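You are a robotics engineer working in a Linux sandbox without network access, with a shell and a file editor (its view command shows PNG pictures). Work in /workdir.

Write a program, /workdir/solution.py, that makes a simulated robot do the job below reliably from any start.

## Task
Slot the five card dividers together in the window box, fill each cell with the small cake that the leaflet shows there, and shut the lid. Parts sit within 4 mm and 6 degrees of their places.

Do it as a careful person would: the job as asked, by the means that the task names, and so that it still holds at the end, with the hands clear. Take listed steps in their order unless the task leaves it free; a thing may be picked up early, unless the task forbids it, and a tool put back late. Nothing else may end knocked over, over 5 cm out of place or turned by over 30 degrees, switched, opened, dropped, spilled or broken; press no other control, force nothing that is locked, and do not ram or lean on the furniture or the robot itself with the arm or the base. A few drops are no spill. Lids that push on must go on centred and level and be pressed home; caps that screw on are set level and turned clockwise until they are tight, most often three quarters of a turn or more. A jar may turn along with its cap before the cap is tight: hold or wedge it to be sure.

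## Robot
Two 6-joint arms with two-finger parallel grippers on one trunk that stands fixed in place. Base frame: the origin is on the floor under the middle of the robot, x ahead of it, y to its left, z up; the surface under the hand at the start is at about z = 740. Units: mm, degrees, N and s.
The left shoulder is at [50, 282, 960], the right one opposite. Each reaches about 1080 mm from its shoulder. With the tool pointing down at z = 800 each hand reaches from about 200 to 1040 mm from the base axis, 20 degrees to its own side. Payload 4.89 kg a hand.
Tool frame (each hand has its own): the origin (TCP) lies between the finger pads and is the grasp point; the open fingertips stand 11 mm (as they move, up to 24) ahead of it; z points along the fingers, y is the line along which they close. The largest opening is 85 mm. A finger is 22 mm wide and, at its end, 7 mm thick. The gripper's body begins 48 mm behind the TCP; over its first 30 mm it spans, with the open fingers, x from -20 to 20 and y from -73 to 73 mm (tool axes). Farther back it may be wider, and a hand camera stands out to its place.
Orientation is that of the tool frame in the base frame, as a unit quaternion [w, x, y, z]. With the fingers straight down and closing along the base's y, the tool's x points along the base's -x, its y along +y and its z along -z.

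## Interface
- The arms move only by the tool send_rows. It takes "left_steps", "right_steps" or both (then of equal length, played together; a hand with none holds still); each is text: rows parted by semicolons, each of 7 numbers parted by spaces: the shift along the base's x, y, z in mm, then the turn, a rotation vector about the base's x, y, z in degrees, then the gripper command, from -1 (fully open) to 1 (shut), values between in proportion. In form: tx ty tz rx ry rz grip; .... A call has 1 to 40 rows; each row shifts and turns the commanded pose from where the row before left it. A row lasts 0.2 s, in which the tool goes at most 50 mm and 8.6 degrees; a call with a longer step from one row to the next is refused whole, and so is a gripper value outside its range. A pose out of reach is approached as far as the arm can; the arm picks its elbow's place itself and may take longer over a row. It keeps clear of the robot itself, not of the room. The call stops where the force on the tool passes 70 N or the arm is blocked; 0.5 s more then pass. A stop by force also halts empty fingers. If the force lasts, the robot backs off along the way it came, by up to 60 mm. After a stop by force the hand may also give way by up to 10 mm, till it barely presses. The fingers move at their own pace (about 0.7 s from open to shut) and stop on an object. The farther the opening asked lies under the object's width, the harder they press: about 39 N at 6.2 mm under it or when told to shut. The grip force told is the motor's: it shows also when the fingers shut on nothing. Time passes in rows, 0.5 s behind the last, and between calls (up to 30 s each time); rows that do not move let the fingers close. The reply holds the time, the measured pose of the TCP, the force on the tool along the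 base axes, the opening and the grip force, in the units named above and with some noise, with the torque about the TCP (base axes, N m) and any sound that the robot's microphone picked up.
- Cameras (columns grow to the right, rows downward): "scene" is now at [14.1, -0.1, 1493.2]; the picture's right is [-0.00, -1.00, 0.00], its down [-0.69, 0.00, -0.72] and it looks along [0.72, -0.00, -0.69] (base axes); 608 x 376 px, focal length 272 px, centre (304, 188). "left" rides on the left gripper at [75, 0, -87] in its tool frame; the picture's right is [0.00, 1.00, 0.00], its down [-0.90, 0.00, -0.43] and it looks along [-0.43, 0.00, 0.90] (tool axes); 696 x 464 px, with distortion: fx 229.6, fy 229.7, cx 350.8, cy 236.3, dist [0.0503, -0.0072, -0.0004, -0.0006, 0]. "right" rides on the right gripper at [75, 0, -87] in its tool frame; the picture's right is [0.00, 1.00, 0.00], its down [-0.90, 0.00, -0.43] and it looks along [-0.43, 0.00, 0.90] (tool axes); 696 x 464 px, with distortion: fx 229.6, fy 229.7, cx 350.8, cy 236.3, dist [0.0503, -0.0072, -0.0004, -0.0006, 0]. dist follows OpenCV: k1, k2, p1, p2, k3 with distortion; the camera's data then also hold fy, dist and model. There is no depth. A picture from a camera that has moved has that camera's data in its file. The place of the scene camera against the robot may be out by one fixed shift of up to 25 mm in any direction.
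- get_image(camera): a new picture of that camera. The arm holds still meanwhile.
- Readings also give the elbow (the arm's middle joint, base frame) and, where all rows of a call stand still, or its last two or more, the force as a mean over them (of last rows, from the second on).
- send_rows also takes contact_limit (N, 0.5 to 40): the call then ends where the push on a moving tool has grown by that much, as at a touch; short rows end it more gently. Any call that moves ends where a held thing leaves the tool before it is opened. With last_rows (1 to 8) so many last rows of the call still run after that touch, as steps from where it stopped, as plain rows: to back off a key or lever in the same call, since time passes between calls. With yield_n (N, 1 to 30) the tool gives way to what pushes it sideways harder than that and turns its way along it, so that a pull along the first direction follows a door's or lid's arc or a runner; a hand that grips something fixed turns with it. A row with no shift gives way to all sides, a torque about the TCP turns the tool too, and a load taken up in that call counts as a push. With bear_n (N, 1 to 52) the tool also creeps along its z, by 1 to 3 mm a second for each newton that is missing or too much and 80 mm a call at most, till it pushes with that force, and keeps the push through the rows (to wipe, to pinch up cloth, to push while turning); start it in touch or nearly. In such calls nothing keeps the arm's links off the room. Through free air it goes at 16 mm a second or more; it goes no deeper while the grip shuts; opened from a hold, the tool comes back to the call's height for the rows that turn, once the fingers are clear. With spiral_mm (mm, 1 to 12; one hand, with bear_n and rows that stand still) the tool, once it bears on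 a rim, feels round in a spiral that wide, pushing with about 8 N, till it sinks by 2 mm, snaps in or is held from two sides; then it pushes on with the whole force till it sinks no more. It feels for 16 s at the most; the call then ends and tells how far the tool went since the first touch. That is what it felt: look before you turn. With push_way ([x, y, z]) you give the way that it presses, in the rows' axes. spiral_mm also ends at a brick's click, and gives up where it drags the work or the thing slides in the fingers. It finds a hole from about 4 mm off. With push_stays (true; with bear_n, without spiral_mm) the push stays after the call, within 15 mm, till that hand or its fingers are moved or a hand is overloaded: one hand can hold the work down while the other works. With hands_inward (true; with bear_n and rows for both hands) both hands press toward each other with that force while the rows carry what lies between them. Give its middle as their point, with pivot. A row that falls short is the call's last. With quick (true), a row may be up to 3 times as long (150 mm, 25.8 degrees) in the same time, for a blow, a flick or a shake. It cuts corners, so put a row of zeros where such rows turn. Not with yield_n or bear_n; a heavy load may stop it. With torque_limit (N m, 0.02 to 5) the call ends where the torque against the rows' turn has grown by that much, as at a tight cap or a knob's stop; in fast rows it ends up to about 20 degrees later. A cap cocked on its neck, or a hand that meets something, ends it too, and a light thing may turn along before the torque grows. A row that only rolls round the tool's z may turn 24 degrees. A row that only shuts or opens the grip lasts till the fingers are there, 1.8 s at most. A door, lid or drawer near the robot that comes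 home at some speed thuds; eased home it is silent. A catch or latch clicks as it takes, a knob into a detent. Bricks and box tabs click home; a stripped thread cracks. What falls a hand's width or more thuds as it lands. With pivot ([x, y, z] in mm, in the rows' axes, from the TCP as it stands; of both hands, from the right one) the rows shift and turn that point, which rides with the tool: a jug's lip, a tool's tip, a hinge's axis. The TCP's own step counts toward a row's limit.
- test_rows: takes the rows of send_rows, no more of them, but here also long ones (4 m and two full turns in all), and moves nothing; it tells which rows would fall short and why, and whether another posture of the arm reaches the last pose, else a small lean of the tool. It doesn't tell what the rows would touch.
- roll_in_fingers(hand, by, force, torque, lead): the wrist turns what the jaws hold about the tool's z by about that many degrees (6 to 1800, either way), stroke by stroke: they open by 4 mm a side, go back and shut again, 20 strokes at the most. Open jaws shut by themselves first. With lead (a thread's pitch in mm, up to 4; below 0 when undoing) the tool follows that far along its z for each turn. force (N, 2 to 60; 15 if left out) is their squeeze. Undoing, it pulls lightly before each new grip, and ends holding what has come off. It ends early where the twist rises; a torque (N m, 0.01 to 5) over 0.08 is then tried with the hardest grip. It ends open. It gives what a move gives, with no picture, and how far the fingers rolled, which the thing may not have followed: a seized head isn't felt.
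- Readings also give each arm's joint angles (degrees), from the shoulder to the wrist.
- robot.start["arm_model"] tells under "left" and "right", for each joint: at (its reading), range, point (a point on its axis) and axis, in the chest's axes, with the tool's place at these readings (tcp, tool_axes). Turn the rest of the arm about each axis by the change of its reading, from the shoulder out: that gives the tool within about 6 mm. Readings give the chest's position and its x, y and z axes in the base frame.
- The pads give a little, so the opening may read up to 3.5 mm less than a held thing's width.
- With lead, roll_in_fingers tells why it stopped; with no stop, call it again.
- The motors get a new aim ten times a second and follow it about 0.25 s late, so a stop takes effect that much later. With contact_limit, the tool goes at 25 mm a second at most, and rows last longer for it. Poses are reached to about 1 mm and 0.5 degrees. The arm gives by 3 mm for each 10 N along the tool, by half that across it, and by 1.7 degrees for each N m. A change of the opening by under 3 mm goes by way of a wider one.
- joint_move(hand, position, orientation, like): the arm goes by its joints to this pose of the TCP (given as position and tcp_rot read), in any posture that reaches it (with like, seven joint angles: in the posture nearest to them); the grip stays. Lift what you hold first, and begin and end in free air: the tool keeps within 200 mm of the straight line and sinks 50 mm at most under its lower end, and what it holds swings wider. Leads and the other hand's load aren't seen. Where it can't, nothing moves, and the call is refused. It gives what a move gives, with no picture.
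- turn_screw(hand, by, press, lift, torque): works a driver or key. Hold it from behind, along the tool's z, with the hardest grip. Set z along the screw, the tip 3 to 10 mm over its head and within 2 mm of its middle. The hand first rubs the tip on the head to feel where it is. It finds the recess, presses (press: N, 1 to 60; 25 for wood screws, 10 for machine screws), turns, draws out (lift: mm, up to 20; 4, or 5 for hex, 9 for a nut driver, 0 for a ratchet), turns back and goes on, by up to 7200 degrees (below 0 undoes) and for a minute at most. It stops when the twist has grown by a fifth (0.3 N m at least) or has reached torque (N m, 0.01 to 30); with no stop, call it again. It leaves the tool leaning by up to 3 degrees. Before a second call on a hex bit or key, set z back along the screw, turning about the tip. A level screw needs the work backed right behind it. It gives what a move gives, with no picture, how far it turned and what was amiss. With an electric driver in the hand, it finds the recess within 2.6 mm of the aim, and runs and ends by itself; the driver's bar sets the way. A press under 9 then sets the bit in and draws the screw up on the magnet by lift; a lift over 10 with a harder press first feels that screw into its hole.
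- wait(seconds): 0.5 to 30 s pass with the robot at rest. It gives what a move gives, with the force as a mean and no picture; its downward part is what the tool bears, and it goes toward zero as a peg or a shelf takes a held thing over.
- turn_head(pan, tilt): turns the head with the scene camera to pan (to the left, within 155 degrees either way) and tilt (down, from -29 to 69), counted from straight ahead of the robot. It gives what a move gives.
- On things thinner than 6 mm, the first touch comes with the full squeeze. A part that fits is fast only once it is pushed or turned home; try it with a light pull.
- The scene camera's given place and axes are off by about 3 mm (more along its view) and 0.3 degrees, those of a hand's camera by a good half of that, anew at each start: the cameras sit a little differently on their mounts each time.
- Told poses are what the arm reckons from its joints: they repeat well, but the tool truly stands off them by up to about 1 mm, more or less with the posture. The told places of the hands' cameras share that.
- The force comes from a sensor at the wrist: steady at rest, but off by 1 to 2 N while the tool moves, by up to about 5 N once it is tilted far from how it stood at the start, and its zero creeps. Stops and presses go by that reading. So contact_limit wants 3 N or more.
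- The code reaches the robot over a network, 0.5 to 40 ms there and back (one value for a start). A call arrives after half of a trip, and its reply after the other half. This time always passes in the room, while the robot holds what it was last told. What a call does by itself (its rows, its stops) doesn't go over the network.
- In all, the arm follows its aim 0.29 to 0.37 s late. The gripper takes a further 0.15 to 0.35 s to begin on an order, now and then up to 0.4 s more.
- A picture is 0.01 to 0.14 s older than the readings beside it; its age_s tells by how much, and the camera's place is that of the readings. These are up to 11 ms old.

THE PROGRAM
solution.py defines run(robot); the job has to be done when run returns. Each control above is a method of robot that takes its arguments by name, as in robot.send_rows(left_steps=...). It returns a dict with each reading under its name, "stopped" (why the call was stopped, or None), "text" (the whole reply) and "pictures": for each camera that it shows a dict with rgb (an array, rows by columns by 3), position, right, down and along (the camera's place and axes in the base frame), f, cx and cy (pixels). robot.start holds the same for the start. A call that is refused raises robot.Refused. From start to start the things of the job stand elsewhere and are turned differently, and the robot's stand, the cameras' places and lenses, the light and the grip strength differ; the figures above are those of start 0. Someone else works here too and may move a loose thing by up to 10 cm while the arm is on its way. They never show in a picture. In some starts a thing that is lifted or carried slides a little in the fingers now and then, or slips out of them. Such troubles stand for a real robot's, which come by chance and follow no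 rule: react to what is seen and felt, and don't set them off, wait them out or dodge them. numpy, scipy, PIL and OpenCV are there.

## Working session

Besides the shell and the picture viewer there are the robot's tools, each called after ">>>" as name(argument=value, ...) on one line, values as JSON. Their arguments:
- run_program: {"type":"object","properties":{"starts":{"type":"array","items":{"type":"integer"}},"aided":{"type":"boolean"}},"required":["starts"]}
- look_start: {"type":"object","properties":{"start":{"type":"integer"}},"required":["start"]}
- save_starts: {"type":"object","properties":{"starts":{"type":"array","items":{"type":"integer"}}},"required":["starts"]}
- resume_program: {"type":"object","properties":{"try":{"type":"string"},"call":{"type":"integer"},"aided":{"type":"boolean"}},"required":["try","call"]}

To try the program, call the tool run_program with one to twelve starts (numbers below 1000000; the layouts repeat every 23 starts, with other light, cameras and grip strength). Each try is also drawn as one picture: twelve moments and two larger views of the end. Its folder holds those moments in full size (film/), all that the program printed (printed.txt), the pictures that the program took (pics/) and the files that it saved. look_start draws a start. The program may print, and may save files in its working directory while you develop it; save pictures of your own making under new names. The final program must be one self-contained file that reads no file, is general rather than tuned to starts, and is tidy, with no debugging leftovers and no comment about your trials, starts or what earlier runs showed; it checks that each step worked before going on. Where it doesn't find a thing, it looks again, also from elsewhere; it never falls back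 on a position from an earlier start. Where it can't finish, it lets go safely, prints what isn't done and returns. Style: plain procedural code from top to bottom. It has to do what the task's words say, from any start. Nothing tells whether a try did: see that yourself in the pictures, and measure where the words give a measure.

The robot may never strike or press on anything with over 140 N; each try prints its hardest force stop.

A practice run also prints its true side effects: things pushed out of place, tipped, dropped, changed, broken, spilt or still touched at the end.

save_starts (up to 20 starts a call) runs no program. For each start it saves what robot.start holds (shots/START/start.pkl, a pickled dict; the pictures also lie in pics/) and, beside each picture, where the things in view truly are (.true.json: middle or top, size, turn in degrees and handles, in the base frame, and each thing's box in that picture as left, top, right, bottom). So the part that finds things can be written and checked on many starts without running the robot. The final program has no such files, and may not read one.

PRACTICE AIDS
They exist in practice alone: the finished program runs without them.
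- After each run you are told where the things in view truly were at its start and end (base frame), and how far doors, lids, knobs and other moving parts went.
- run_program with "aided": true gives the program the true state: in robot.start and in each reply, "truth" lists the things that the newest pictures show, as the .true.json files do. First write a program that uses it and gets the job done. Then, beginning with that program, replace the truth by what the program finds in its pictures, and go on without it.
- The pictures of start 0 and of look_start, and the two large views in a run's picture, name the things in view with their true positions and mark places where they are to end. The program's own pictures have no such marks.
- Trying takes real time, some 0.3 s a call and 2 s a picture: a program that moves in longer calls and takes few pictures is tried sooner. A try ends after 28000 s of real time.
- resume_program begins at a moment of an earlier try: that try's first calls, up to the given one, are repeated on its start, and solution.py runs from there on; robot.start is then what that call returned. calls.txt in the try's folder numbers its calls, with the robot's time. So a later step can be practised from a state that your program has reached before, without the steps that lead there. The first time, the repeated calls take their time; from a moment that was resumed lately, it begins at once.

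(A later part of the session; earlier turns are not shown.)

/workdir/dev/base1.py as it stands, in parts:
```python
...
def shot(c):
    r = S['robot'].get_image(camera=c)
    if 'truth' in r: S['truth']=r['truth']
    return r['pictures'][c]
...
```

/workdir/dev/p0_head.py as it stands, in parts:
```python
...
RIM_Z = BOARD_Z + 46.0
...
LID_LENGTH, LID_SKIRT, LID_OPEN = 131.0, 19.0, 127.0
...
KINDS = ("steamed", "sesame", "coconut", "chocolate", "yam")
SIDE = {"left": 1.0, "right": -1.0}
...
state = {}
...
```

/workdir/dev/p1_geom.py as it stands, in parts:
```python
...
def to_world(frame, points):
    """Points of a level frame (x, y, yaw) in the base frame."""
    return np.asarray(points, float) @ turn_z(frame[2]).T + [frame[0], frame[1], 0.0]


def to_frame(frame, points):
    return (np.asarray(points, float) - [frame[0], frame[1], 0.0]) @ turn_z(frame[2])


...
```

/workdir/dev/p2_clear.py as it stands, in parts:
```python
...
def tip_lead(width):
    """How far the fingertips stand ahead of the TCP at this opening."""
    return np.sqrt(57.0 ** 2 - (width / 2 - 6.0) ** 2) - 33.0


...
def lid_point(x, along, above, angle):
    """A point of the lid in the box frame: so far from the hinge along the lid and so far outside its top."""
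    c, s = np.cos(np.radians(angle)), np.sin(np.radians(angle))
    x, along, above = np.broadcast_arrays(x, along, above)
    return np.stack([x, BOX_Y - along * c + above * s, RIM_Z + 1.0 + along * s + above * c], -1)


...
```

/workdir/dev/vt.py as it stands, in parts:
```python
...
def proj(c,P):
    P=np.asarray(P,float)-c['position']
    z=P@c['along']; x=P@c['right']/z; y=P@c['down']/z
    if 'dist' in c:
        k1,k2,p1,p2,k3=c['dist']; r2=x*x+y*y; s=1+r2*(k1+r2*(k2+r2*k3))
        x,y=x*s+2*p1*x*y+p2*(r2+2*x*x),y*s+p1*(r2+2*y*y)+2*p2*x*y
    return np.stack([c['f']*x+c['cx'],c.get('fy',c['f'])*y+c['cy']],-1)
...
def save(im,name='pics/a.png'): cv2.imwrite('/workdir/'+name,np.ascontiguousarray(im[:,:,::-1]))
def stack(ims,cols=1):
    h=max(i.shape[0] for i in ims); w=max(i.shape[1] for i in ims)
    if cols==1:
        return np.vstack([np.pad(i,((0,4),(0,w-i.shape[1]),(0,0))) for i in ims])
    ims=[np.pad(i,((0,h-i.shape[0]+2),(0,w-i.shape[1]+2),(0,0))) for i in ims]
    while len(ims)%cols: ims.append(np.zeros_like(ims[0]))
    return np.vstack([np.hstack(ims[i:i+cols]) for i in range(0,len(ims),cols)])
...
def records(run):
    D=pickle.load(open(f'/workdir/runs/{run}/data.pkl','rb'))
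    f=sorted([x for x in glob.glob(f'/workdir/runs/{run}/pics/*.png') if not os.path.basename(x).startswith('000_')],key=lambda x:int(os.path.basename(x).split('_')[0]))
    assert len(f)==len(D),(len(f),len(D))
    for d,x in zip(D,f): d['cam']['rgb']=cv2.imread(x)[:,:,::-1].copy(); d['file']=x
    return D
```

>>> run_program(starts=[23,24,29,30,37,43,45], aided=true)

```text
start 23: the program ran to its end; ended at 86 s after 54 calls; force stops 0; side effects: none; picture: runs/013_start23/film.png
truly, at the start (base frame, mm): window box middle [835.0, 80.0, 775.0], turned 94.0 degrees; long divider middle [774.0, -108.0, 766.0], turned 0.0 degrees; short divider middle [699.0, -146.0, 766.0], turned 0.0 degrees; short divider middle [698.0, -184.0, 766.0], turned 0.0 degrees; short divider middle [698.0, -222.0, 766.0], turned 0.0 degrees; short divider middle [698.0, -260.0, 766.0], turned 0.0 degrees; steamed cake middle [888.0, 464.0, 759.0], turned 85.0 degrees; steamed cake middle [777.0, 373.0, 771.0], turned 27.0 degrees; sesame ball middle [899.0, -212.0, 771.0], turned 158.0 degrees; sesame ball middle [686.0, 217.0, 771.0], turned 58.0 degrees; coconut cake middle [1004.0, 360.0, 759.0], turned -13.0 degrees; coconut cake middle [716.0, -309.0, 759.0], turned -138.0 degrees; chocolate cake middle [703.0, 115.0, 771.0], turned -119.0 degrees; chocolate cake middle [701.0, 389.0, 771.0], turned -12.0 degrees; yam cake middle [686.0, -43.0, 771.0], turned 151.0 degrees; yam cake middle [844.0, -349.0, 759.0], turned -87.0 degrees
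truly, at the end (base frame, mm): window box middle [835.0, 80.0, 775.0], turned 94.0 degrees; long divider middle [774.0, -108.0, 766.0], turned 0.0 degrees; short divider middle [699.0, -146.0, 766.0], turned 0.0 degrees; short divider middle [698.0, -184.0, 766.0], turned 0.0 degrees; short divider middle [698.0, -222.0, 766.0], turned 0.0 degrees; short divider middle [698.0, -260.0, 766.0], turned 0.0 degrees; steamed cake middle [888.0, 464.0, 759.0], turned 85.0 degrees; steamed cake middle [777.0, 373.0, 771.0], turned 27.0 degrees; sesame ball middle [899.0, -212.0, 771.0], turned 158.0 degrees; sesame ball middle [686.0, 217.0, 771.0], turned 58.0 degrees; coconut cake middle [1004.0, 360.0, 759.0], turned -13.0 degrees; coconut cake middle [716.0, -309.0, 759.0], turned -138.0 degrees; chocolate cake middle [703.0, 115.0, 771.0], turned -119.0 degrees; chocolate cake middle [701.0, 389.0, 771.0], turned -12.0 degrees; yam cake middle [686.0, -43.0, 771.0], turned 151.0 degrees; yam cake middle [844.0, -349.0, 759.0], turned -87.0 degrees

start 24: the program ran to its end; ended at 99 s after 66 calls; force stops 0; side effects: none; picture: runs/013_start24/film.png
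truly, at the start (base frame, mm): window box middle [795.0, 72.0, 775.0], turned 1.0 degrees; long divider middle [788.0, -60.0, 766.0], turned 0.0 degrees; short divider middle [713.0, -98.0, 766.0], turned 0.0 degrees; short divider middle [713.0, -136.0, 766.0], turned 0.0 degrees; short divider middle [713.0, -174.0, 766.0], turned 0.0 degrees; short divider middle [713.0, -212.0, 766.0], turned 0.0 degrees; steamed cake middle [653.0, 317.0, 771.0], turned -24.0 degrees; steamed cake middle [740.0, 215.0, 771.0], turned 43.0 degrees; sesame ball middle [939.0, -168.0, 771.0], turned 11.0 degrees; sesame ball middle [972.0, 413.0, 759.0], turned -47.0 degrees; coconut cake middle [724.0, 350.0, 771.0], turned -66.0 degrees; coconut cake middle [836.0, -306.0, 759.0], turned 156.0 degrees; chocolate cake middle [920.0, 339.0, 771.0], turned 86.0 degrees; chocolate cake middle [655.0, 249.0, 771.0], turned -103.0 degrees; yam cake middle [764.0, -260.0, 759.0], turned -40.0 degrees; yam cake middle [913.0, -304.0, 759.0], turned -76.0 degrees
truly, at the end (base frame, mm): window box middle [795.0, 72.0, 775.0], turned 1.0 degrees; long divider middle [788.0, -60.0, 766.0], turned 0.0 degrees; short divider middle [713.0, -98.0, 766.0], turned 0.0 degrees; short divider middle [713.0, -136.0, 766.0], turned 0.0 degrees; short divider middle [713.0, -174.0, 766.0], turned 0.0 degrees; short divider middle [713.0, -212.0, 766.0], turned 0.0 degrees; steamed cake middle [653.0, 317.0, 771.0], turned -24.0 degrees; steamed cake middle [740.0, 215.0, 771.0], turned 43.0 degrees; sesame ball middle [939.0, -168.0, 771.0], turned 11.0 degrees; sesame ball middle [972.0, 413.0, 759.0], turned -47.0 degrees; coconut cake middle [724.0, 350.0, 771.0], turned -66.0 degrees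; coconut cake middle [836.0, -306.0, 759.0], turned 156.0 degrees; chocolate cake middle [920.0, 339.0, 771.0], turned 86.0 degrees; chocolate cake middle [655.0, 249.0, 771.0], turned -103.0 degrees; yam cake middle [764.0, -260.0, 759.0], turned -40.0 degrees; yam cake middle [913.0, -304.0, 759.0], turned -76.0 degrees
truly, parts that move: window box lid turns from 0 (shut) to 125 (open) degrees: 125.7 at the start, 125.7 to 125.7 on the way, 125.7 at the end

start 29: the program ran to its end; ended at 102 s after 63 calls; force stops 0; side effects: none; picture: runs/013_start29/film.png
truly, at the start (base frame, mm): window box middle [917.0, -137.0, 775.0], turned 175.0 degrees; long divider middle [788.0, -260.0, 766.0], turned 0.0 degrees; short divider middle [713.0, -298.0, 766.0], turned 0.0 degrees; short divider middle [713.0, -336.0, 766.0], turned 0.0 degrees; short divider middle [713.0, -374.0, 766.0], turned 0.0 degrees; short divider middle [713.0, -412.0, 766.0], turned 0.0 degrees; steamed cake middle [715.0, -57.0, 771.0], turned 170.0 degrees; steamed cake middle [638.0, 250.0, 771.0], turned 156.0 degrees; sesame ball middle [918.0, -351.0, 771.0], turned -78.0 degrees; sesame ball middle [1020.0, 199.0, 759.0], turned -97.0 degrees; coconut cake middle [851.0, 217.0, 771.0], turned 60.0 degrees; coconut cake middle [674.0, -146.0, 771.0], turned 74.0 degrees; chocolate cake middle [867.0, 362.0, 759.0], turned -98.0 degrees; chocolate cake middle [756.0, 259.0, 771.0], turned 82.0 degrees; yam cake middle [649.0, -465.0, 759.0], turned 134.0 degrees; yam cake middle [785.0, -22.0, 771.0], turned 105.0 degrees
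truly, at the end (base frame, mm): window box middle [917.0, -137.0, 775.0], turned 175.0 degrees; long divider middle [788.0, -260.0, 766.0], turned 0.0 degrees; short divider middle [713.0, -298.0, 766.0], turned 0.0 degrees; short divider middle [713.0, -336.0, 766.0], turned 0.0 degrees; short divider middle [713.0, -374.0, 766.0], turned 0.0 degrees; short divider middle [713.0, -412.0, 766.0], turned 0.0 degrees; steamed cake middle [715.0, -57.0, 771.0], turned 170.0 degrees; steamed cake middle [638.0, 250.0, 771.0], turned 156.0 degrees; sesame ball middle [918.0, -351.0, 771.0], turned -78.0 degrees; sesame ball middle [1020.0, 199.0, 759.0], turned -97.0 degrees; coconut cake middle [851.0, 217.0, 771.0], turned 60.0 degrees; coconut cake middle [674.0, -146.0, 771.0], turned 74.0 degrees; chocolate cake middle [867.0, 362.0, 759.0], turned -98.0 degrees; chocolate cake middle [756.0, 259.0, 771.0], turned 82.0 degrees; yam cake middle [649.0, -465.0, 759.0], turned 134.0 degrees; yam cake middle [785.0, -22.0, 771.0], turned 105.0 degrees

start 30: the program ran to its end; ended at 86 s after 54 calls; force stops 0; side effects: none; picture: runs/013_start30/film.png
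truly, at the start (base frame, mm): window box middle [912.0, 142.0, 775.0], turned 4.0 degrees; long divider middle [838.0, -110.0, 766.0], turned 0.0 degrees; short divider middle [763.0, -148.0, 766.0], turned 0.0 degrees; short divider middle [763.0, -186.0, 766.0], turned 0.0 degrees; short divider middle [763.0, -224.0, 766.0], turned 0.0 degrees; short divider middle [763.0, -262.0, 766.0], turned 0.0 degrees; steamed cake middle [896.0, 461.0, 759.0], turned 167.0 degrees; steamed cake middle [827.0, 513.0, 759.0], turned -10.0 degrees; sesame ball middle [801.0, -2.0, 771.0], turned 2.0 degrees; sesame ball middle [741.0, 259.0, 771.0], turned 133.0 degrees; coconut cake middle [869.0, 353.0, 771.0], turned 159.0 degrees; coconut cake middle [916.0, 24.0, 771.0], turned -94.0 degrees; chocolate cake middle [711.0, 158.0, 771.0], turned 150.0 degrees; chocolate cake middle [720.0, 376.0, 771.0], turned 59.0 degrees; yam cake middle [978.0, -300.0, 759.0], turned 18.0 degrees; yam cake middle [733.0, -57.0, 771.0], turned -167.0 degrees
truly, at the end (base frame, mm): window box middle [912.0, 142.0, 775.0], turned 4.0 degrees; long divider middle [838.0, -110.0, 766.0], turned 0.0 degrees; short divider middle [763.0, -148.0, 766.0], turned 0.0 degrees; short divider middle [763.0, -186.0, 766.0], turned 0.0 degrees; short divider middle [763.0, -224.0, 766.0], turned 0.0 degrees; short divider middle [763.0, -262.0, 766.0], turned 0.0 degrees; steamed cake middle [896.0, 461.0, 759.0], turned 167.0 degrees; sesame ball middle [801.0, -2.0, 771.0], turned 2.0 degrees; sesame ball middle [741.0, 259.0, 771.0], turned 133.0 degrees; coconut cake middle [869.0, 353.0, 771.0], turned 159.0 degrees; coconut cake middle [916.0, 24.0, 771.0], turned -94.0 degrees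; chocolate cake middle [711.0, 158.0, 771.0], turned 150.0 degrees; chocolate cake middle [720.0, 376.0, 771.0], turned 59.0 degrees; yam cake middle [978.0, -300.0, 759.0], turned 18.0 degrees; yam cake middle [733.0, -57.0, 771.0], turned -167.0 degrees; small cake board middle [838.0, 80.0, 751.0], turned -90.0 degrees
truly, parts that move: window box lid turns from 0 (shut) to 125 (open) degrees: 125.7 at the start, 125.7 to 125.7 on the way, 125.7 at the end

start 37: the program ran to its end; ended at 101 s after 62 calls; force stops 0; side effects: none; picture: runs/013_start37/film.png
truly, at the start (base frame, mm): window box middle [934.0, 29.0, 775.0], turned 128.0 degrees; long divider middle [788.0, -160.0, 766.0], turned 0.0 degrees; short divider middle [713.0, -198.0, 766.0], turned 0.0 degrees; short divider middle [713.0, -236.0, 766.0], turned 0.0 degrees; short divider middle [713.0, -274.0, 766.0], turned 0.0 degrees; short divider middle [713.0, -312.0, 766.0], turned 0.0 degrees; steamed cake middle [640.0, 409.0, 759.0], turned 123.0 degrees; steamed cake middle [637.0, 21.0, 771.0], turned -40.0 degrees; sesame ball middle [744.0, -45.0, 771.0], turned 46.0 degrees; sesame ball middle [748.0, 366.0, 771.0], turned 4.0 degrees; coconut cake middle [658.0, -67.0, 771.0], turned 53.0 degrees; coconut cake middle [865.0, -397.0, 759.0], turned -151.0 degrees; chocolate cake middle [918.0, 427.0, 761.0], turned -5.0 degrees; chocolate cake middle [758.0, 245.0, 771.0], turned 64.0 degrees; yam cake middle [739.0, -378.0, 759.0], turned 145.0 degrees; yam cake middle [636.0, -371.0, 759.0], turned -148.0 degrees
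truly, at the end (base frame, mm): window box middle [934.0, 29.0, 775.0], turned 128.0 degrees; long divider middle [788.0, -160.0, 766.0], turned 0.0 degrees; short divider middle [713.0, -198.0, 766.0], turned 0.0 degrees; short divider middle [713.0, -236.0, 766.0], turned 0.0 degrees; short divider middle [713.0, -274.0, 766.0], turned 0.0 degrees; short divider middle [713.0, -312.0, 766.0], turned 0.0 degrees; steamed cake middle [640.0, 409.0, 759.0], turned 123.0 degrees; steamed cake middle [637.0, 21.0, 771.0], turned -40.0 degrees; sesame ball middle [744.0, -45.0, 771.0], turned 46.0 degrees; sesame ball middle [748.0, 366.0, 771.0], turned 4.0 degrees; coconut cake middle [658.0, -67.0, 771.0], turned 53.0 degrees; coconut cake middle [865.0, -397.0, 759.0], turned -151.0 degrees; chocolate cake middle [918.0, 427.0, 761.0], turned -5.0 degrees; chocolate cake middle [758.0, 245.0, 771.0], turned 64.0 degrees; yam cake middle [739.0, -378.0, 759.0], turned 145.0 degrees; yam cake middle [636.0, -371.0, 759.0], turned -148.0 degrees

start 43: the program ran to its end; ended at 115 s after 72 calls; force stops 0; side effects: none; picture: runs/013_start43/film.png
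truly, at the start (base frame, mm): window box middle [826.0, -68.0, 775.0], turned -130.0 degrees; long divider middle [788.0, -260.0, 766.0], turned 0.0 degrees; short divider middle [713.0, -298.0, 766.0], turned 0.0 degrees; short divider middle [713.0, -336.0, 766.0], turned 0.0 degrees; short divider middle [713.0, -374.0, 766.0], turned 0.0 degrees; short divider middle [713.0, -412.0, 766.0], turned 0.0 degrees; steamed cake middle [779.0, 365.0, 759.0], turned 84.0 degrees; steamed cake middle [679.0, 181.0, 771.0], turned -52.0 degrees; sesame ball middle [872.0, -475.0, 759.0], turned -19.0 degrees; sesame ball middle [712.0, 278.0, 771.0], turned 173.0 degrees; coconut cake middle [905.0, 356.0, 759.0], turned 171.0 degrees; coconut cake middle [673.0, -501.0, 759.0], turned -65.0 degrees; chocolate cake middle [911.0, 220.0, 771.0], turned 14.0 degrees; chocolate cake middle [637.0, 310.0, 764.0], turned 85.0 degrees; yam cake middle [787.0, -504.0, 759.0], turned 24.0 degrees; yam cake middle [985.0, -325.0, 759.0], turned -154.0 degrees
truly, at the end (base frame, mm): window box middle [826.0, -68.0, 775.0], turned -130.0 degrees; long divider middle [788.0, -260.0, 766.0], turned 0.0 degrees; short divider middle [713.0, -298.0, 766.0], turned 0.0 degrees; short divider middle [713.0, -336.0, 766.0], turned 0.0 degrees; short divider middle [713.0, -374.0, 766.0], turned 0.0 degrees; short divider middle [713.0, -412.0, 766.0], turned 0.0 degrees; steamed cake middle [779.0, 365.0, 759.0], turned 84.0 degrees; steamed cake middle [679.0, 181.0, 771.0], turned -52.0 degrees; sesame ball middle [872.0, -475.0, 759.0], turned -19.0 degrees; sesame ball middle [712.0, 278.0, 771.0], turned 173.0 degrees; coconut cake middle [905.0, 356.0, 759.0], turned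 171.0 degrees; coconut cake middle [673.0, -501.0, 759.0], turned -65.0 degrees; chocolate cake middle [911.0, 220.0, 771.0], turned 14.0 degrees; chocolate cake middle [637.0, 310.0, 764.0], turned 85.0 degrees; yam cake middle [787.0, -504.0, 759.0], turned 24.0 degrees; yam cake middle [985.0, -325.0, 759.0], turned -154.0 degrees

start 45: the program ran to its end; ended at 84 s after 50 calls; force stops 0; side effects: none; picture: runs/013_start45/film.png
truly, at the start (base frame, mm): window box middle [928.0, -168.0, 775.0], turned 180.0 degrees; long divider middle [788.0, -260.0, 766.0], turned 0.0 degrees; short divider middle [713.0, -298.0, 766.0], turned 0.0 degrees; short divider middle [713.0, -336.0, 766.0], turned 0.0 degrees; short divider middle [713.0, -374.0, 766.0], turned 0.0 degrees; short divider middle [713.0, -412.0, 766.0], turned 0.0 degrees; steamed cake middle [868.0, 234.0, 771.0], turned 32.0 degrees; steamed cake middle [885.0, -60.0, 771.0], turned -98.0 degrees; sesame ball middle [816.0, -408.0, 771.0], turned -81.0 degrees; sesame ball middle [701.0, 310.0, 759.0], turned 91.0 degrees; coconut cake middle [741.0, -27.0, 771.0], turned -154.0 degrees; coconut cake middle [792.0, -492.0, 759.0], turned -46.0 degrees; chocolate cake middle [974.0, 163.0, 759.0], turned -97.0 degrees; chocolate cake middle [824.0, -37.0, 771.0], turned 172.0 degrees; yam cake middle [703.0, -461.0, 759.0], turned -179.0 degrees; yam cake middle [654.0, -106.0, 771.0], turned -179.0 degrees
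truly, at the end (base frame, mm): window box middle [928.0, -168.0, 775.0], turned 180.0 degrees; long divider middle [788.0, -260.0, 766.0], turned 0.0 degrees; short divider middle [713.0, -298.0, 766.0], turned 0.0 degrees; short divider middle [713.0, -336.0, 766.0], turned 0.0 degrees; short divider middle [713.0, -374.0, 766.0], turned 0.0 degrees; short divider middle [713.0, -412.0, 766.0], turned 0.0 degrees; steamed cake middle [868.0, 234.0, 771.0], turned 32.0 degrees; steamed cake middle [885.0, -60.0, 771.0], turned -98.0 degrees; sesame ball middle [816.0, -408.0, 771.0], turned -81.0 degrees; sesame ball middle [701.0, 310.0, 759.0], turned 91.0 degrees; coconut cake middle [741.0, -27.0, 771.0], turned -154.0 degrees; coconut cake middle [792.0, -492.0, 759.0], turned -46.0 degrees; chocolate cake middle [974.0, 163.0, 759.0], turned -97.0 degrees; chocolate cake middle [824.0, -37.0, 771.0], turned 172.0 degrees; yam cake middle [703.0, -461.0, 759.0], turned -179.0 degrees; yam cake middle [654.0, -106.0, 771.0], turned -179.0 degrees
```

```bash
cd /workdir && cat runs/013_*/log.txt; python3 -c "
import sys; sys.path.insert(0,'dev')
from vt import *
ims=[]
for run,i in (('013_start23',1),('013_start29',6),('013_start45',1)):
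    D=records(run); d=D[i]; c=d['cam']; p,A=d['meas']
    print(run,d['width'],(c['position']-p)@A,[np.round(c[k]@A,4).tolist() for k in ('right','down','along')],c['f'],c['cx'],c['cy'],c['dist'])
    for k in ('position','right','down','along'): c[k]=np.array(c[k])
    row=[]
    for x0 in (205,410):
        im=cv2.resize(np.clip(255*(c['rgb'][255:345,x0:x0+90]/255.)**0.6,0,255).astype(np.uint8),None,fx=6,fy=6,interpolation=cv2.INTER_CUBIC)
        for s in (-1,1):
          for P in [(x,s*y,z) for x in (-11,11) for y in (42.5,48.8) for z in (11,-26.5)]:
            u=(proj(c,p+A@P)-[x0,255]+0.5)*6-0.5
            cv2.circle(im,(int(round(u[0])),int(round(u[1]))),2,(255,0,0),-1)
        row.append(im)
    ims.append(np.hstack(row))
save(stack(ims[:2]))
"
```

```text
013_start23 85.2 [ 75.22  -0.16 -86.88] [[0.0015, 1.0, -0.0001], [-0.9024, 0.0014, -0.4308], [-0.4308, 0.0008, 0.9024]] 229.6 350.8 236.3 [ 0.05 -0.01 -0.   -0.    0.  ]
013_start29 85.0 [ 73.84   0.54 -88.14] [[0.0011, 1.0, 0.0], [-0.9026, 0.001, -0.4304], [-0.4304, 0.0005, 0.9026]] 229.6 350.8 236.3 [ 0.05 -0.01 -0.   -0.    0.  ]
013_start45 85.3 [ 75.14  -0.36 -86.76] [[0.001, 1.0, -0.0002], [-0.9027, 0.0008, -0.4302], [-0.4302, 0.0005, 0.9027]] 229.6 350.8 236.3 [ 0.05 -0.01 -0.   -0.    0.  ]
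```

View /workdir/pics/a.png

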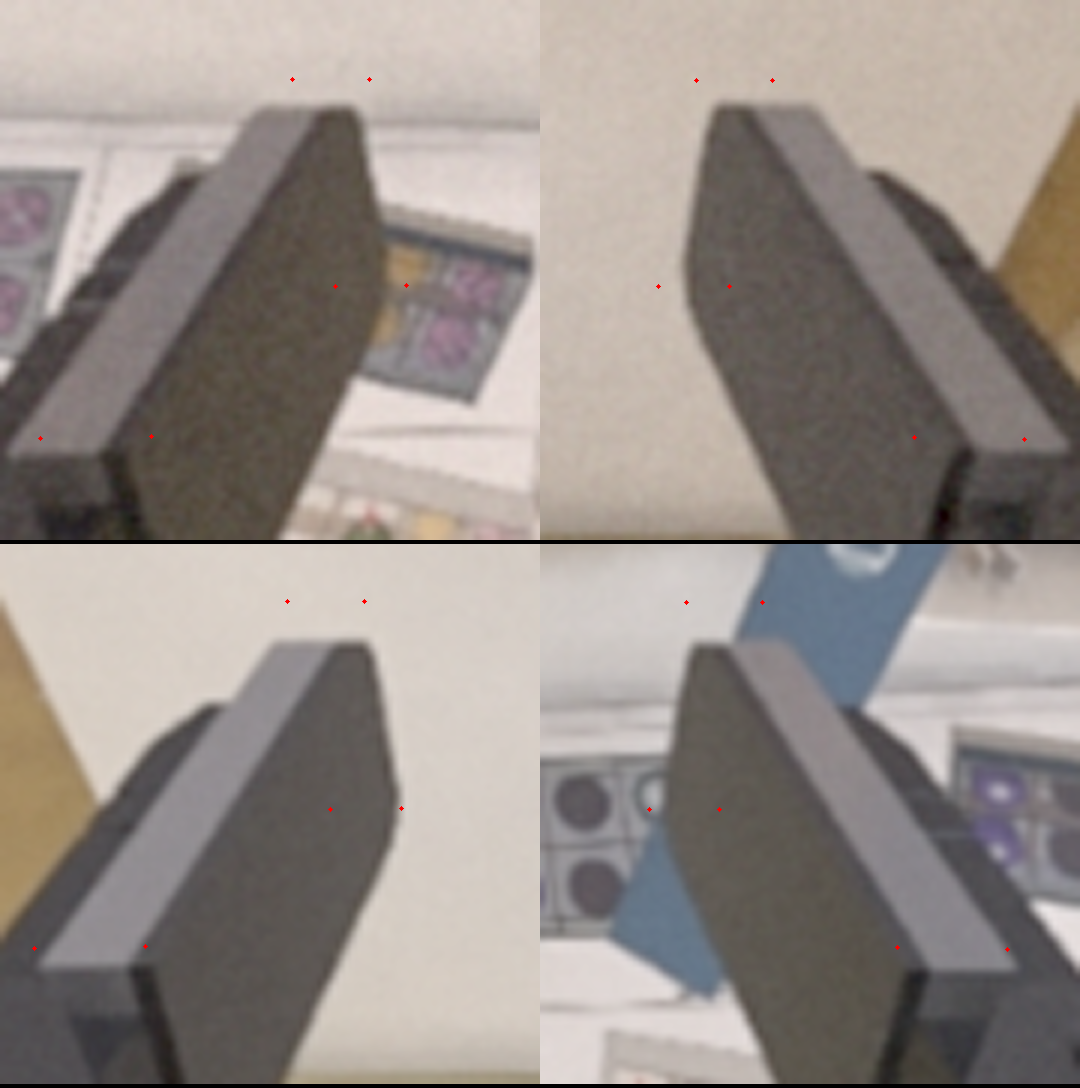

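```bash
cd /workdir && cat > dev/p4_see.py <<'E'


# ---------------------------------------------------------------- pictures

def project(view, points):
    """Pixels (column, row) of points; what lies behind the camera or far outside its view goes to (-99, -99)."""
    local = (np.asarray(points, float) - view["place"]) @ view["axes"]
    depth = np.maximum(local[..., 2], 1e-3)
    x, y = local[..., 0] / depth, local[..., 1] / depth
    square = np.minimum(x * x + y * y, 4.0)
    k1, k2, p1, p2, k3 = view["dist"]
    gain = 1.0 + square * (k1 + square * (k2 + square * k3))
    bent = np.stack([x * gain + 2 * p1 * x * y + p2 * (square + 2 * x * x),
                     y * gain + 2 * p2 * x * y + p1 * (square + 2 * y * y)], -1)
    return np.where(square[..., None] < 4.0, bent * view["focal"] + view["centre"], -99.0)


def sample(image, pixels):
    """The image's values between its pixels; zero outside it."""
    flat = np.asarray(pixels, np.float32).reshape(-1, 2)
    grid = np.resize(flat, (len(flat) // 1000 + 1, min(len(flat), 1000), 2))
    values = cv2.remap(image, grid, None, cv2.INTER_LINEAR)
    return values.reshape(-1, *image.shape[2:])[:len(flat)].reshape(*np.shape(pixels)[:-1], *image.shape[2:])


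def rays(view, pixels):
    """Unit directions from the camera through these pixels."""
    (fx, fy), (cx, cy) = view["focal"], view["centre"]
    lens = np.array([[fx, 0, cx], [0, fy, cy], [0, 0, 1.0]])
    flat = cv2.undistortPoints(np.reshape(pixels, (-1, 1, 2)).astype(float), lens, view["dist"])[:, 0]
    directions = np.column_stack([flat, np.ones(len(flat))]) @ view["axes"].T
    return directions / np.linalg.norm(directions, axis=1, keepdims=True)


def outline(view, points):
    """A mask of the convex body with these corners."""
    mask = np.zeros(view["rgb"].shape[:2], np.uint8)
    pixels = project(view, points).reshape(-1, 2)
    pixels = pixels[pixels[:, 0] != -99.0]
    if len(pixels) > 2:
        cv2.fillConvexPoly(mask, cv2.convexHull(np.round(pixels).astype(np.int32)), 1)
    return mask > 0


def corners(xs, ys, zs):
    return np.array([(x, y, z) for x in xs for y in ys for z in zs], float)


def make_view(hand, shot, tool, width):
    """A hand camera's picture with its geometry, and a mask of what the gripper leaves free."""
    place, axes = tool
    view = {"hand": hand, "rgb": np.asarray(shot["rgb"], np.float32), "tool": tool, "told": np.array(shot["position"]),
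            "place": np.array(shot["position"]) + axes @ state["mount"][hand], "dist": np.array(shot["dist"], float),
            "axes": np.array([shot["right"], shot["down"], shot["along"]]).T,
            "focal": np.array([shot["f"], shot["fy"]]), "centre": np.array([shot["cx"], shot["cy"]])}
    tip, hidden = tip_lead(width), np.zeros(view["rgb"].shape[:2], bool)
    for side in (-1, 1):
        pad = corners((-13, 13), side * np.array([width / 2 - 1, width / 2 + 10]), (tip + 1, tip - 40))
        link = corners((-16, 16), side * np.array([width / 2, width / 2 + 20]), (tip - 30, tip - 45))
        root = corners((-20, 20), side * np.array([10.0, 76.0]), (-58, -66))
        hidden |= outline(view, place + pad @ axes.T) | outline(view, place + np.vstack([link, root]) @ axes.T)
    hidden[378:] = True
    view["free"] = (~hidden).astype(np.float32)
    view["grey"] = cv2.GaussianBlur(np.log(view["rgb"].mean(2) + 12.0), (0, 0), 0.6)
    return view
E
cat > dev/off.py <<'E'
# offline harness: loads the parts and recorded runs
import sys,glob,pickle,time
sys.path.insert(0,'/workdir/dev')
import vt
from vt import save,stack
exec(''.join(open(p).read() for p in sorted(glob.glob('/workdir/dev/p[0-9]*.py'))))
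np.set_printoptions(suppress=True, precision=2, linewidth=200)
RUNS=['010_start5','010_start15','010_start17']+['013_start%d'%i for i in (23,24,29,30,37,43,45)]
def fresh():
    state.clear(); state.update(mount={h:np.zeros(3) for h in SIDE},lid=LID_OPEN,load={h:None for h in SIDE})
def load_run(run):
    D=vt.records(run); T={}
    for d in D:
        for t in d['truth'] or []: T.setdefault((t['name'],tuple(np.round(np.array(t['centre'])/3))),t)
    return D,list(T.values())
def view_of(d): return make_view(d['hand'],d['cam'],d['meas'],d['width'])
def tbox(T):
    b=[t for t in T if t['name']=='window box'][0]; return np.array([*b['centre'][:2],b['yaw']])
def tcakes(T): return [t for t in T if t['name'].split()[0] in KINDS]
def u8(x): return np.clip(x,0,255).astype(np.uint8)
E
cat > /tmp/t.py <<'E'
exec(open('/workdir/dev/off.py').read())
for run in RUNS:
    fresh(); D,T=load_run(run); b=tbox(T)
    for h in SIDE:
        out=[]
        for d in [d for d in D if d['hand']==h and d['tag']=='survey']:
            v=view_of(d); rgb=v['rgb']
            m=(v['free']>0); g=rgb.sum(2); sat=(rgb.max(2)-rgb.min(2))/(rgb.max(2)+1)
            P=np.array([(x,y,740) for x in range(640,1100,10) for y in range(-500,500,10)])
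            px=project(v,P); ok=sample(v['free'],px)>0.99; c=sample(rgb,px)[ok]
            s=c[:,2]/(c[:,0]+1); w=c[(s>0.62)&(s<1.3)&(c.sum(1)>250)]; bo=c[(s<0.58)&(c.sum(1)>250)]
            out.append('%s %s'%(np.median(w,0).astype(int),np.median(bo,0).astype(int)))
        print(run[4:],h[0],' | '.join(out))
E
python3 /tmp/t.py
```

```text
start5 l [173 144 131] [162 106  67] | [160 130 115] [153 100  65] | [181 148 132] [159 104  66] | [171 142 128] [152  99  63]
start5 r [177 157 144] [158 113  74] | [165 146 131] [153 109  72] | [189 168 153] [153 109  72] | [184 164 153] [155 110  72]
start15 l [171 158 150] [155 115  81] | [191 178 172] [167 125  89] | [194 180 172] [152 110  75] | [186 171 163] [158 116  80]
start15 r [186 173 163] [160 120  82] | [180 167 158] [158 120  86] | [185 173 166] [158 119  81] | [191 178 169] [163 121  83]
start17 l [177 175 171] [152 120  85] | [180 178 177] [152 120  86] | [169 168 165] [133 104  72] | [167 164 160] [143 113  79]
start17 r [196 179 169] [165 120  81] | [201 185 174] [161 118  81] | [203 186 175] [176 130  88] | [175 159 150] [151 110  73]
start23 l [208 187 172] [169 121  82] | [196 177 165] [152 109  74] | [185 166 152] [152 108  70] | [188 169 153] [149 106  68]
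start23 r [201 174 157] [160 111  73] | [194 169 154] [161 112  75] | [188 164 149] [139  97  65] | [218 189 172] [172 118  77]
start24 l [180 160 150] [148 103  69] | [176 157 148] [144 101  70] | [173 153 141] [142 100  66] | [181 159 147] [145 102  67]
start24 r [171 154 144] [142 103  69] | [166 151 144] [143 103  70] | [170 155 146] [135  99  69] | [168 153 144] [134  96  65]
start29 l [178 162 153] [160 118  81] | [184 168 160] [165 123  86] | [174 158 149] [151 110  77] | [170 154 146] [150 109  75]
start29 r [189 177 170] [167 125  87] | [180 170 164] [159 120  83] | [188 177 170] [168 127  88] | [181 170 163] [160 120  82]
start30 l [168 148 134] [147 103  66] | [167 148 134] [144 102  67] | [173 151 138] [151 107  69] | [193 171 154] [155 109  70]
start30 r [179 157 139] [157 111  70] | [168 149 132] [148 105  68] | [180 160 144] [145 103  67] | [181 161 144] [142 100  63]
start37 l [167 154 144] [149 109  74] | [170 157 147] [150 112  78] | [166 154 143] [143 105  70] | [183 169 156] [150 110  73]
start37 r [185 171 158] [165 123  83] | [184 171 158] [165 124  87] | [199 186 175] [161 120  82] | [195 181 171] [163 120  81]
start43 l [197 181 169] [181 134  91] | [213 196 184] [194 145 101] | [191 176 165] [162 118  80] | [181 165 154] [165 121  82]
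start43 r [206 190 178] [173 127  86] | [176 161 150] [148 109  75] | [197 181 169] [173 126  85] | [188 172 158] [164 119  78]
start45 l [188 173 164] [169 125  86] | [169 156 149] [149 111  77] | [177 164 156] [153 114  80] | [175 160 151] [153 113  77]
start45 r [188 170 157] [162 117  78] | [199 179 165] [171 124  85] | [196 177 166] [175 127  86] | [195 176 163] [169 121  80]
```

```bash
cd /workdir && cat > /tmp/t.py <<'E'
exec(open('/workdir/dev/off.py').read())
S={}
rng=np.random.default_rng(0)
for run in RUNS:
    fresh(); D,T=load_run(run); b=tbox(T); W={}
    V=[(d,view_of(d)) for d in D if d['tag']!='leaflet']
    P=np.array([(x,y,740) for x in range(640,1100,10) for y in range(-500,500,10)])
    for h in SIDE:
        ws=[]
        for d,v in V:
            if d['hand']==h and d['tag']=='survey':
                px=project(v,P); ok=sample(v['free'],px)>0.99; c=sample(v['rgb'],px)[ok]
                s=c[:,2]/(c[:,0]+1); ws.append(c[(s>0.62)&(s<1.3)&(c.sum(1)>250)])
        W[h]=np.median(np.vstack(ws),0)
    L=[t for t in T if t['name']=='long divider'][0]['centre']
    for d,v in V:
        def add(k,pts):
            px=project(v,pts); ok=sample(v['free'],px)>0.99
            if ok.any():
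                c=np.log((sample(v['rgb'],px)[ok]+6)/(W[d['hand']]+6)); S.setdefault(k,[]).append(np.c_[c[:,0]-c[:,1],c[:,2]-c[:,1],c.mean(1)])
        for t in tcakes(T):
            if t['tilt']>3: continue
            k=t['name'].split()[0]; m=np.array(t['centre']); w=v['place']-m; w/=np.linalg.norm(w)
            n=rng.normal(size=(60,3)); n/=np.linalg.norm(n,axis=1)[:,None]; n=n[(n@w>0.4)&(n[:,2]>0.2)]
            add(k,m+n*[19,19,17])
        add('board',np.c_[L[0]+rng.uniform(-150,150,60),L[1]+rng.uniform(30,560,60),[752]*60])
        add('card',np.c_[L[0]+rng.uniform(-130,-20,20),L[1]-38*rng.integers(0,5,20),[767]*20])
        add('lid',to_world(b,lid_point(rng.uniform(-140,140,20),125,0,126.5)))
        add('table',np.c_[L[0]+rng.uniform(-150,250,40),L[1]+rng.uniform(-300,-210,40),[740]*40])
im=np.full((700,1400,3),255,np.uint8)
col={'steamed':(255,0,160),'sesame':(255,170,0),'coconut':(0,160,0),'chocolate':(0,0,0),'yam':(130,0,220),'board':(0,220,220),'card':(200,0,0),'lid':(0,0,255),'table':(150,150,150)}
for g in np.arange(-1,1.01,0.2):
    x=int(350+g*330); cv2.line(im,(x,0),(x,700),(225,)*3); cv2.line(im,(0,x),(700,x),(225,)*3); cv2.line(im,(x+700,0),(x+700,700),(225,)*3)
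    cv2.putText(im,'%.1f'%g,(x-10,12),0,0.35,(0,0,0)); cv2.putText(im,'%.1f'%g,(0,x),0,0.35,(0,0,0)); cv2.putText(im,'%.1f'%g,(x+690,12),0,0.35,(0,0,0))
for g in np.arange(-2.2,0.5,0.2): y=int(130-g*250); cv2.line(im,(700,y),(1400,y),(225,)*3); cv2.putText(im,'%.1f'%g,(702,y),0,0.35,(0,0,0))
A=[]
for k,s in S.items():
    s=np.vstack(s); print(k,len(s),np.percentile(s,[10,50,90],axis=0).T.round(2).tolist())
    for p in s[rng.permutation(len(s))[:2500]]: A.append((k,p))
for i in rng.permutation(len(A)):
    k,p=A[i]; cv2.circle(im,(int(350+p[0]*330),int(350+p[1]*330)),1,col[k]); cv2.circle(im,(int(1050+p[1]*330),int(130-p[2]*250)),1,col[k])
save(im)
E
python3 /tmp/t.py
```

```text
steamed 1807 [[0.13, 0.48, 0.56], [0.02, 0.16, 0.23], [-0.85, -0.46, -0.19]]
chocolate 2068 [[0.19, 0.27, 0.33], [-0.14, -0.05, 0.03], [-1.53, -1.23, -0.96]]
yam 2890 [[0.04, 0.35, 0.43], [0.01, 0.52, 0.67], [-1.05, -0.63, -0.01]]
board 6446 [[0.0, 0.19, 0.25], [-0.34, -0.28, 0.02], [-0.86, -0.4, -0.06]]
card 1918 [[0.19, 0.26, 0.32], [-0.48, -0.3, -0.19], [-1.45, -1.24, -0.7]]
lid 991 [[-0.35, -0.18, -0.06], [0.04, 0.19, 0.33], [-1.62, -0.86, -0.49]]
table 3437 [[-0.01, 0.01, 0.05], [-0.1, -0.02, 0.01], [-0.54, -0.03, 0.1]]
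sesame 2379 [[0.19, 0.25, 0.31], [-0.88, -0.67, -0.47], [-0.77, -0.44, -0.19]]
coconut 2271 [[-0.44, -0.03, 0.02], [-0.71, -0.07, 0.01], [-1.08, -0.18, 0.2]]
```

View /workdir/pics/a.png

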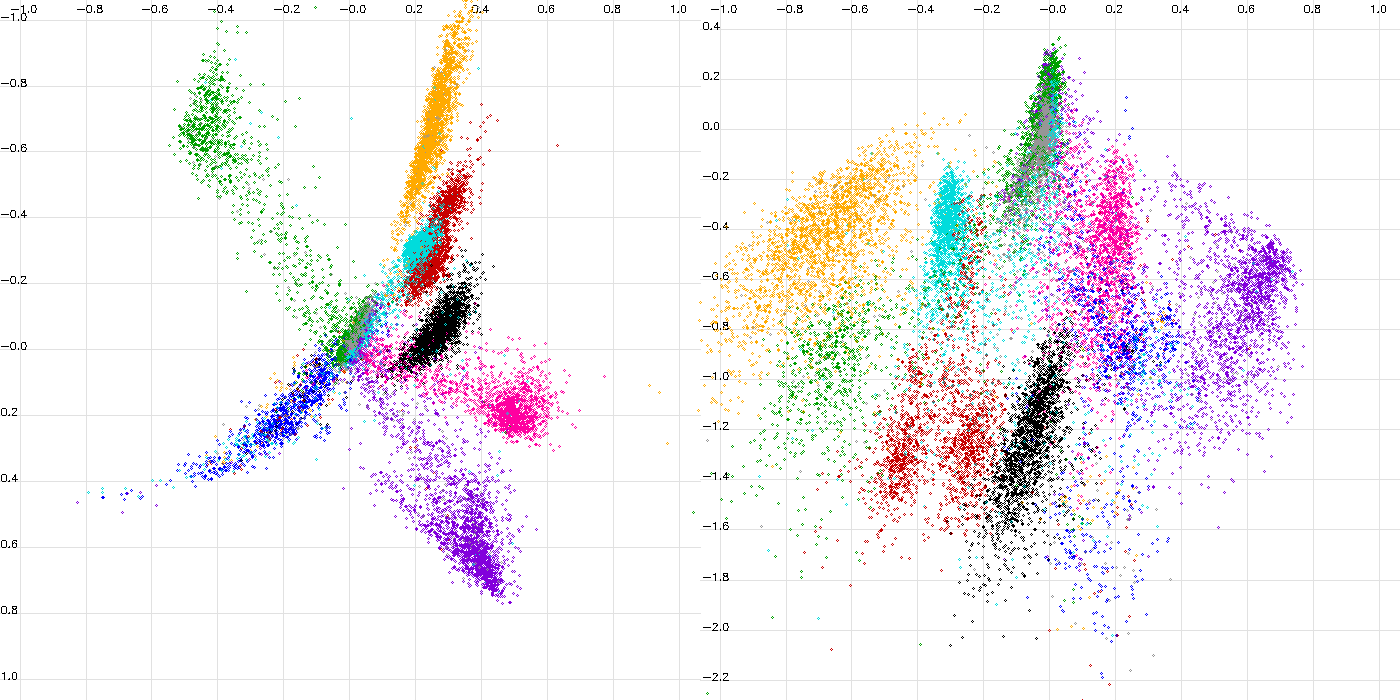

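```bash
cd /workdir && python3 - <<'E'
s=open('dev/p4_see.py').read()
s=s.replace('''cv2.GaussianBlur(np.log(view["rgb"].mean(2) + 12.0), (0, 0), 0.6)''','''cv2.GaussianBlur(view["rgb"].mean(2) / 170.0, (0, 0), 0.6)''')
s+='''

def edge(start, end, bright, spacing=2.0):
    """Pairs of points along a straight edge: on its bright side and on its dark side."""
    start, end = np.asarray(start, float), np.asarray(end, float)
    points = np.linspace(start, end, max(2, int(np.linalg.norm(end - start) / spacing)))
    return np.stack([points + bright, points - bright], 1)


def contrast(view, pairs, level=0.2):
    """For each pair of points, how much brighter the first is, levelling off toward 1; 0 where they are hidden."""
    pixels = project(view, pairs)
    grey = sample(view["grey"], pixels)
    step = grey[..., 0] - grey[..., 1]
    return step / (abs(step) + level) * (sample(view["free"], pixels).min(-1) > 0.99)


def climb(score, start, steps, rounds=2, precision=0.02):
    """The nearest peak of a function, found with a simplex whose first steps are given."""
    start, steps = np.asarray(start, float), np.asarray(steps, float)
    best = np.zeros(len(start))
    for size in 0.4 ** np.arange(rounds):
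        simplex = best + size * np.vstack([np.zeros(len(start)), np.eye(len(start))])
        best = optimize.minimize(lambda x: -score(start + x * steps), best, method="Nelder-Mead",
                                 options={"initial_simplex": simplex, "xatol": precision, "fatol": 1.0}).x
    return start + best * steps
'''
open('dev/p4_see.py','w').write(s)
E
cat > /tmp/t.py <<'E'
exec(open('/workdir/dev/off.py').read())
def pads(tip,length,g,t,xh,h=42.5):
    out=[]
    for s in (-1,1):
        out+=[edge((xh,s*(h+g),tip-2),(xh,s*(h+g),tip-length+2),(0,s*0.45,0),1.5),
              edge((xh,s*(h+g+1),tip-length),(xh,s*(h+t-1),tip-length),(0,0,0.6),0.4),
              edge((xh,s*(h+t),tip-22),(xh,s*(h+t),tip-length+2),(0,-s*0.45,0),1.5),
              edge((xh,s*(h+1),tip),(xh,s*(h+t-1),tip),(0,0,0.8),0.4),
              edge((xh-2,s*h,tip),(-xh+3,s*h,tip),(0,-s*0.5,0),1.5),
              edge((-xh,s*h,tip-4),(-xh,s*h,tip-length+4),(0,-s*0.6,0),1.5)]
    return np.vstack(out)
R=[]
for run in RUNS:
    fresh(); D,T=load_run(run)
    for h in SIDE:
        ds=[d for d in D if d['hand']==h and d['tag']=='survey']; vs=[view_of(d) for d in ds]
        v=dict(vs[0]); v['grey']=np.max([x['grey'] for x in vs],0); v['free']=np.ones_like(v['free'])
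        p,A=v['tool']
        def sc(q,c): v['place']=v['told']+A@q; return contrast(v,p+pads(*c)@A.T).mean()
        c0=[8,37.5,1.5,7,11]
        G=corners(np.arange(-4,4.1,1),np.arange(-4,4.1,1),np.arange(-4,4.1,2))
        q=G[np.argmax([sc(q,c0) for q in G])]
        r=climb(lambda x: sc(x[:3],[8,*x[3:]]),[*q,*c0[1:]],[.7]*7,4)
        told=np.mean([(x['told']-x['tool'][0])@x['tool'][1] for x in vs],0)
        print(run,h,'told',told,'true',told+r[:3],r[3:],round(sc(r[:3],[8,*r[3:]]),3),[d['width'] for d in ds][:2]); R.append([*told,*(told+r[:3]),*r[3:]])
print(np.mean(R,0),np.std(R,0))
E
python3 /tmp/t.py
```

```text
010_start5 left told [ 74.96   0.11 -86.83] true [ 74.89  -0.4  -91.47] [35.11  3.07  8.26  9.68] 0.605 [85.2, 85.2]
010_start5 right told [ 74.11  -1.   -87.97] true [ 74.51   0.89 -90.68] [36.52  1.86  6.8  10.76] 0.584 [85.2, 85.2]
010_start15 left told [ 75.29   0.28 -86.69] true [ 76.84   1.04 -89.44] [35.02  3.02  8.22  9.75] 0.616 [85.0, 85.0]
010_start15 right told [ 74.     1.14 -88.05] true [ 75.79   2.59 -88.89] [35.1   3.21  8.4   9.76] 0.656 [85.0, 85.0]
010_start17 left told [ 75.1   -0.23 -86.77] true [ 76.08   0.48 -90.44] [35.07  2.85  8.03 10.  ] 0.661 [85.2, 85.2]
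010_start17 right told [ 75.44  -0.85 -88.16] true [ 74.7    0.17 -91.09] [37.41  1.34  6.36 11.05] 0.581 [85.2, 85.2]
013_start23 left told [ 75.12  -0.21 -86.76] true [ 74.06  -0.72 -86.29] [35.04  2.71  7.86 10.01] 0.618 [85.2, 85.2]
013_start23 right told [ 75.7   -1.07 -88.19] true [ 75.02   2.08 -92.92] [36.53  2.53  7.33 10.17] 0.616 [85.2, 85.2]
013_start24 left told [ 75.22   0.41 -86.56] true [ 72.06   1.42 -85.44] [36.5   1.57  6.78 10.76] 0.505 [85.3, 85.3]
013_start24 right told [ 73.58   0.81 -88.12] true [ 74.92   0.06 -91.17] [35.06  2.48  7.6  10.18] 0.612 [85.3, 85.3]
013_start29 left told [ 74.92   0.31 -86.59] true [ 72.76  -1.15 -88.26] [36.53  2.44  7.24 10.24] 0.533 [85.0, 85.0]
013_start29 right told [ 73.69   0.62 -88.  ] true [ 75.61   0.13 -89.6 ] [35.01  2.6   7.78 10.01] 0.635 [85.0, 85.0]
013_start30 left told [ 75.6    0.19 -86.67] true [ 76.46  -0.28 -89.69] [35.19  3.12  8.31 10.  ] 0.634 [85.1, 85.1]
013_start30 right told [ 75.29   1.44 -88.31] true [ 76.47   1.63 -93.5 ] [35.26  2.89  8.08 10.03] 0.628 [85.1, 85.1]
013_start37 left told [ 75.53  -0.19 -86.94] true [ 76.8   -0.27 -89.59] [35.01  2.77  7.94 10.  ] 0.61 [85.2, 85.2]
013_start37 right told [ 76.23   0.25 -88.42] true [ 75.04   0.43 -88.85] [35.11  2.95  8.12 10.  ] 0.682 [85.2, 85.2]
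013_start43 left told [ 75.66   0.04 -86.75] true [ 76.13  -0.61 -89.31] [35.02  2.71  7.91 10.01] 0.576 [85.2, 85.2]
013_start43 right told [ 75.84   1.35 -88.4 ] true [ 75.47   0.07 -86.4 ] [35.12  2.94  8.31  9.76] 0.649 [85.2, 85.2]
013_start45 left told [ 75.08  -0.34 -86.62] true [ 77.25  -2.24 -91.26] [35.04  2.67  7.85 10.02] 0.603 [85.3, 85.3]
013_start45 right told [ 76.02  -1.07 -88.46] true [ 78.66  -0.86 -92.51] [35.19  3.31  8.49  9.54] 0.669 [85.3, 85.3]
[ 75.12   0.1  -87.46  75.48   0.22 -89.84  35.49   2.65   7.78  10.09] [0.73 0.73 0.76 1.47 1.13 2.1  0.72 0.51 0.58 0.37]
```

```bash
cd /workdir && cat > /tmp/t.py <<'E'
exec(open('/workdir/dev/off.py').read())
ims=[]
for run,k in (('013_start24',0),('013_start24',1),('013_start43',1)):
    fresh(); D,T=load_run(run); b=tbox(T)
    d=[d for d in D if d['tag']=='box'][k]; v=view_of(d)
    print(to_frame(b,v['place']))
    X,Y=np.meshgrid(np.arange(-170,170,.33),np.arange(75,-75,-.33))
    im=u8(sample(v['rgb'],project(v,to_world(b,np.stack([X,Y,X*0+RIM_Z],-1)))))
    m=(np.minimum(abs(abs(X)-151.25),abs(abs(Y)-62.25))<.2)&(abs(X)<152)&(abs(Y)<63)&((X+Y)%14<1)
    im[m]=(255,0,0); ims.append(im)
save(stack(ims))
E
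python3 /tmp/t.py
```

```text
[ -51.34   95.71 1015.1 ]
[-106.14    4.15 1014.9 ]
[  68.36  -82.71 1018.9 ]
```

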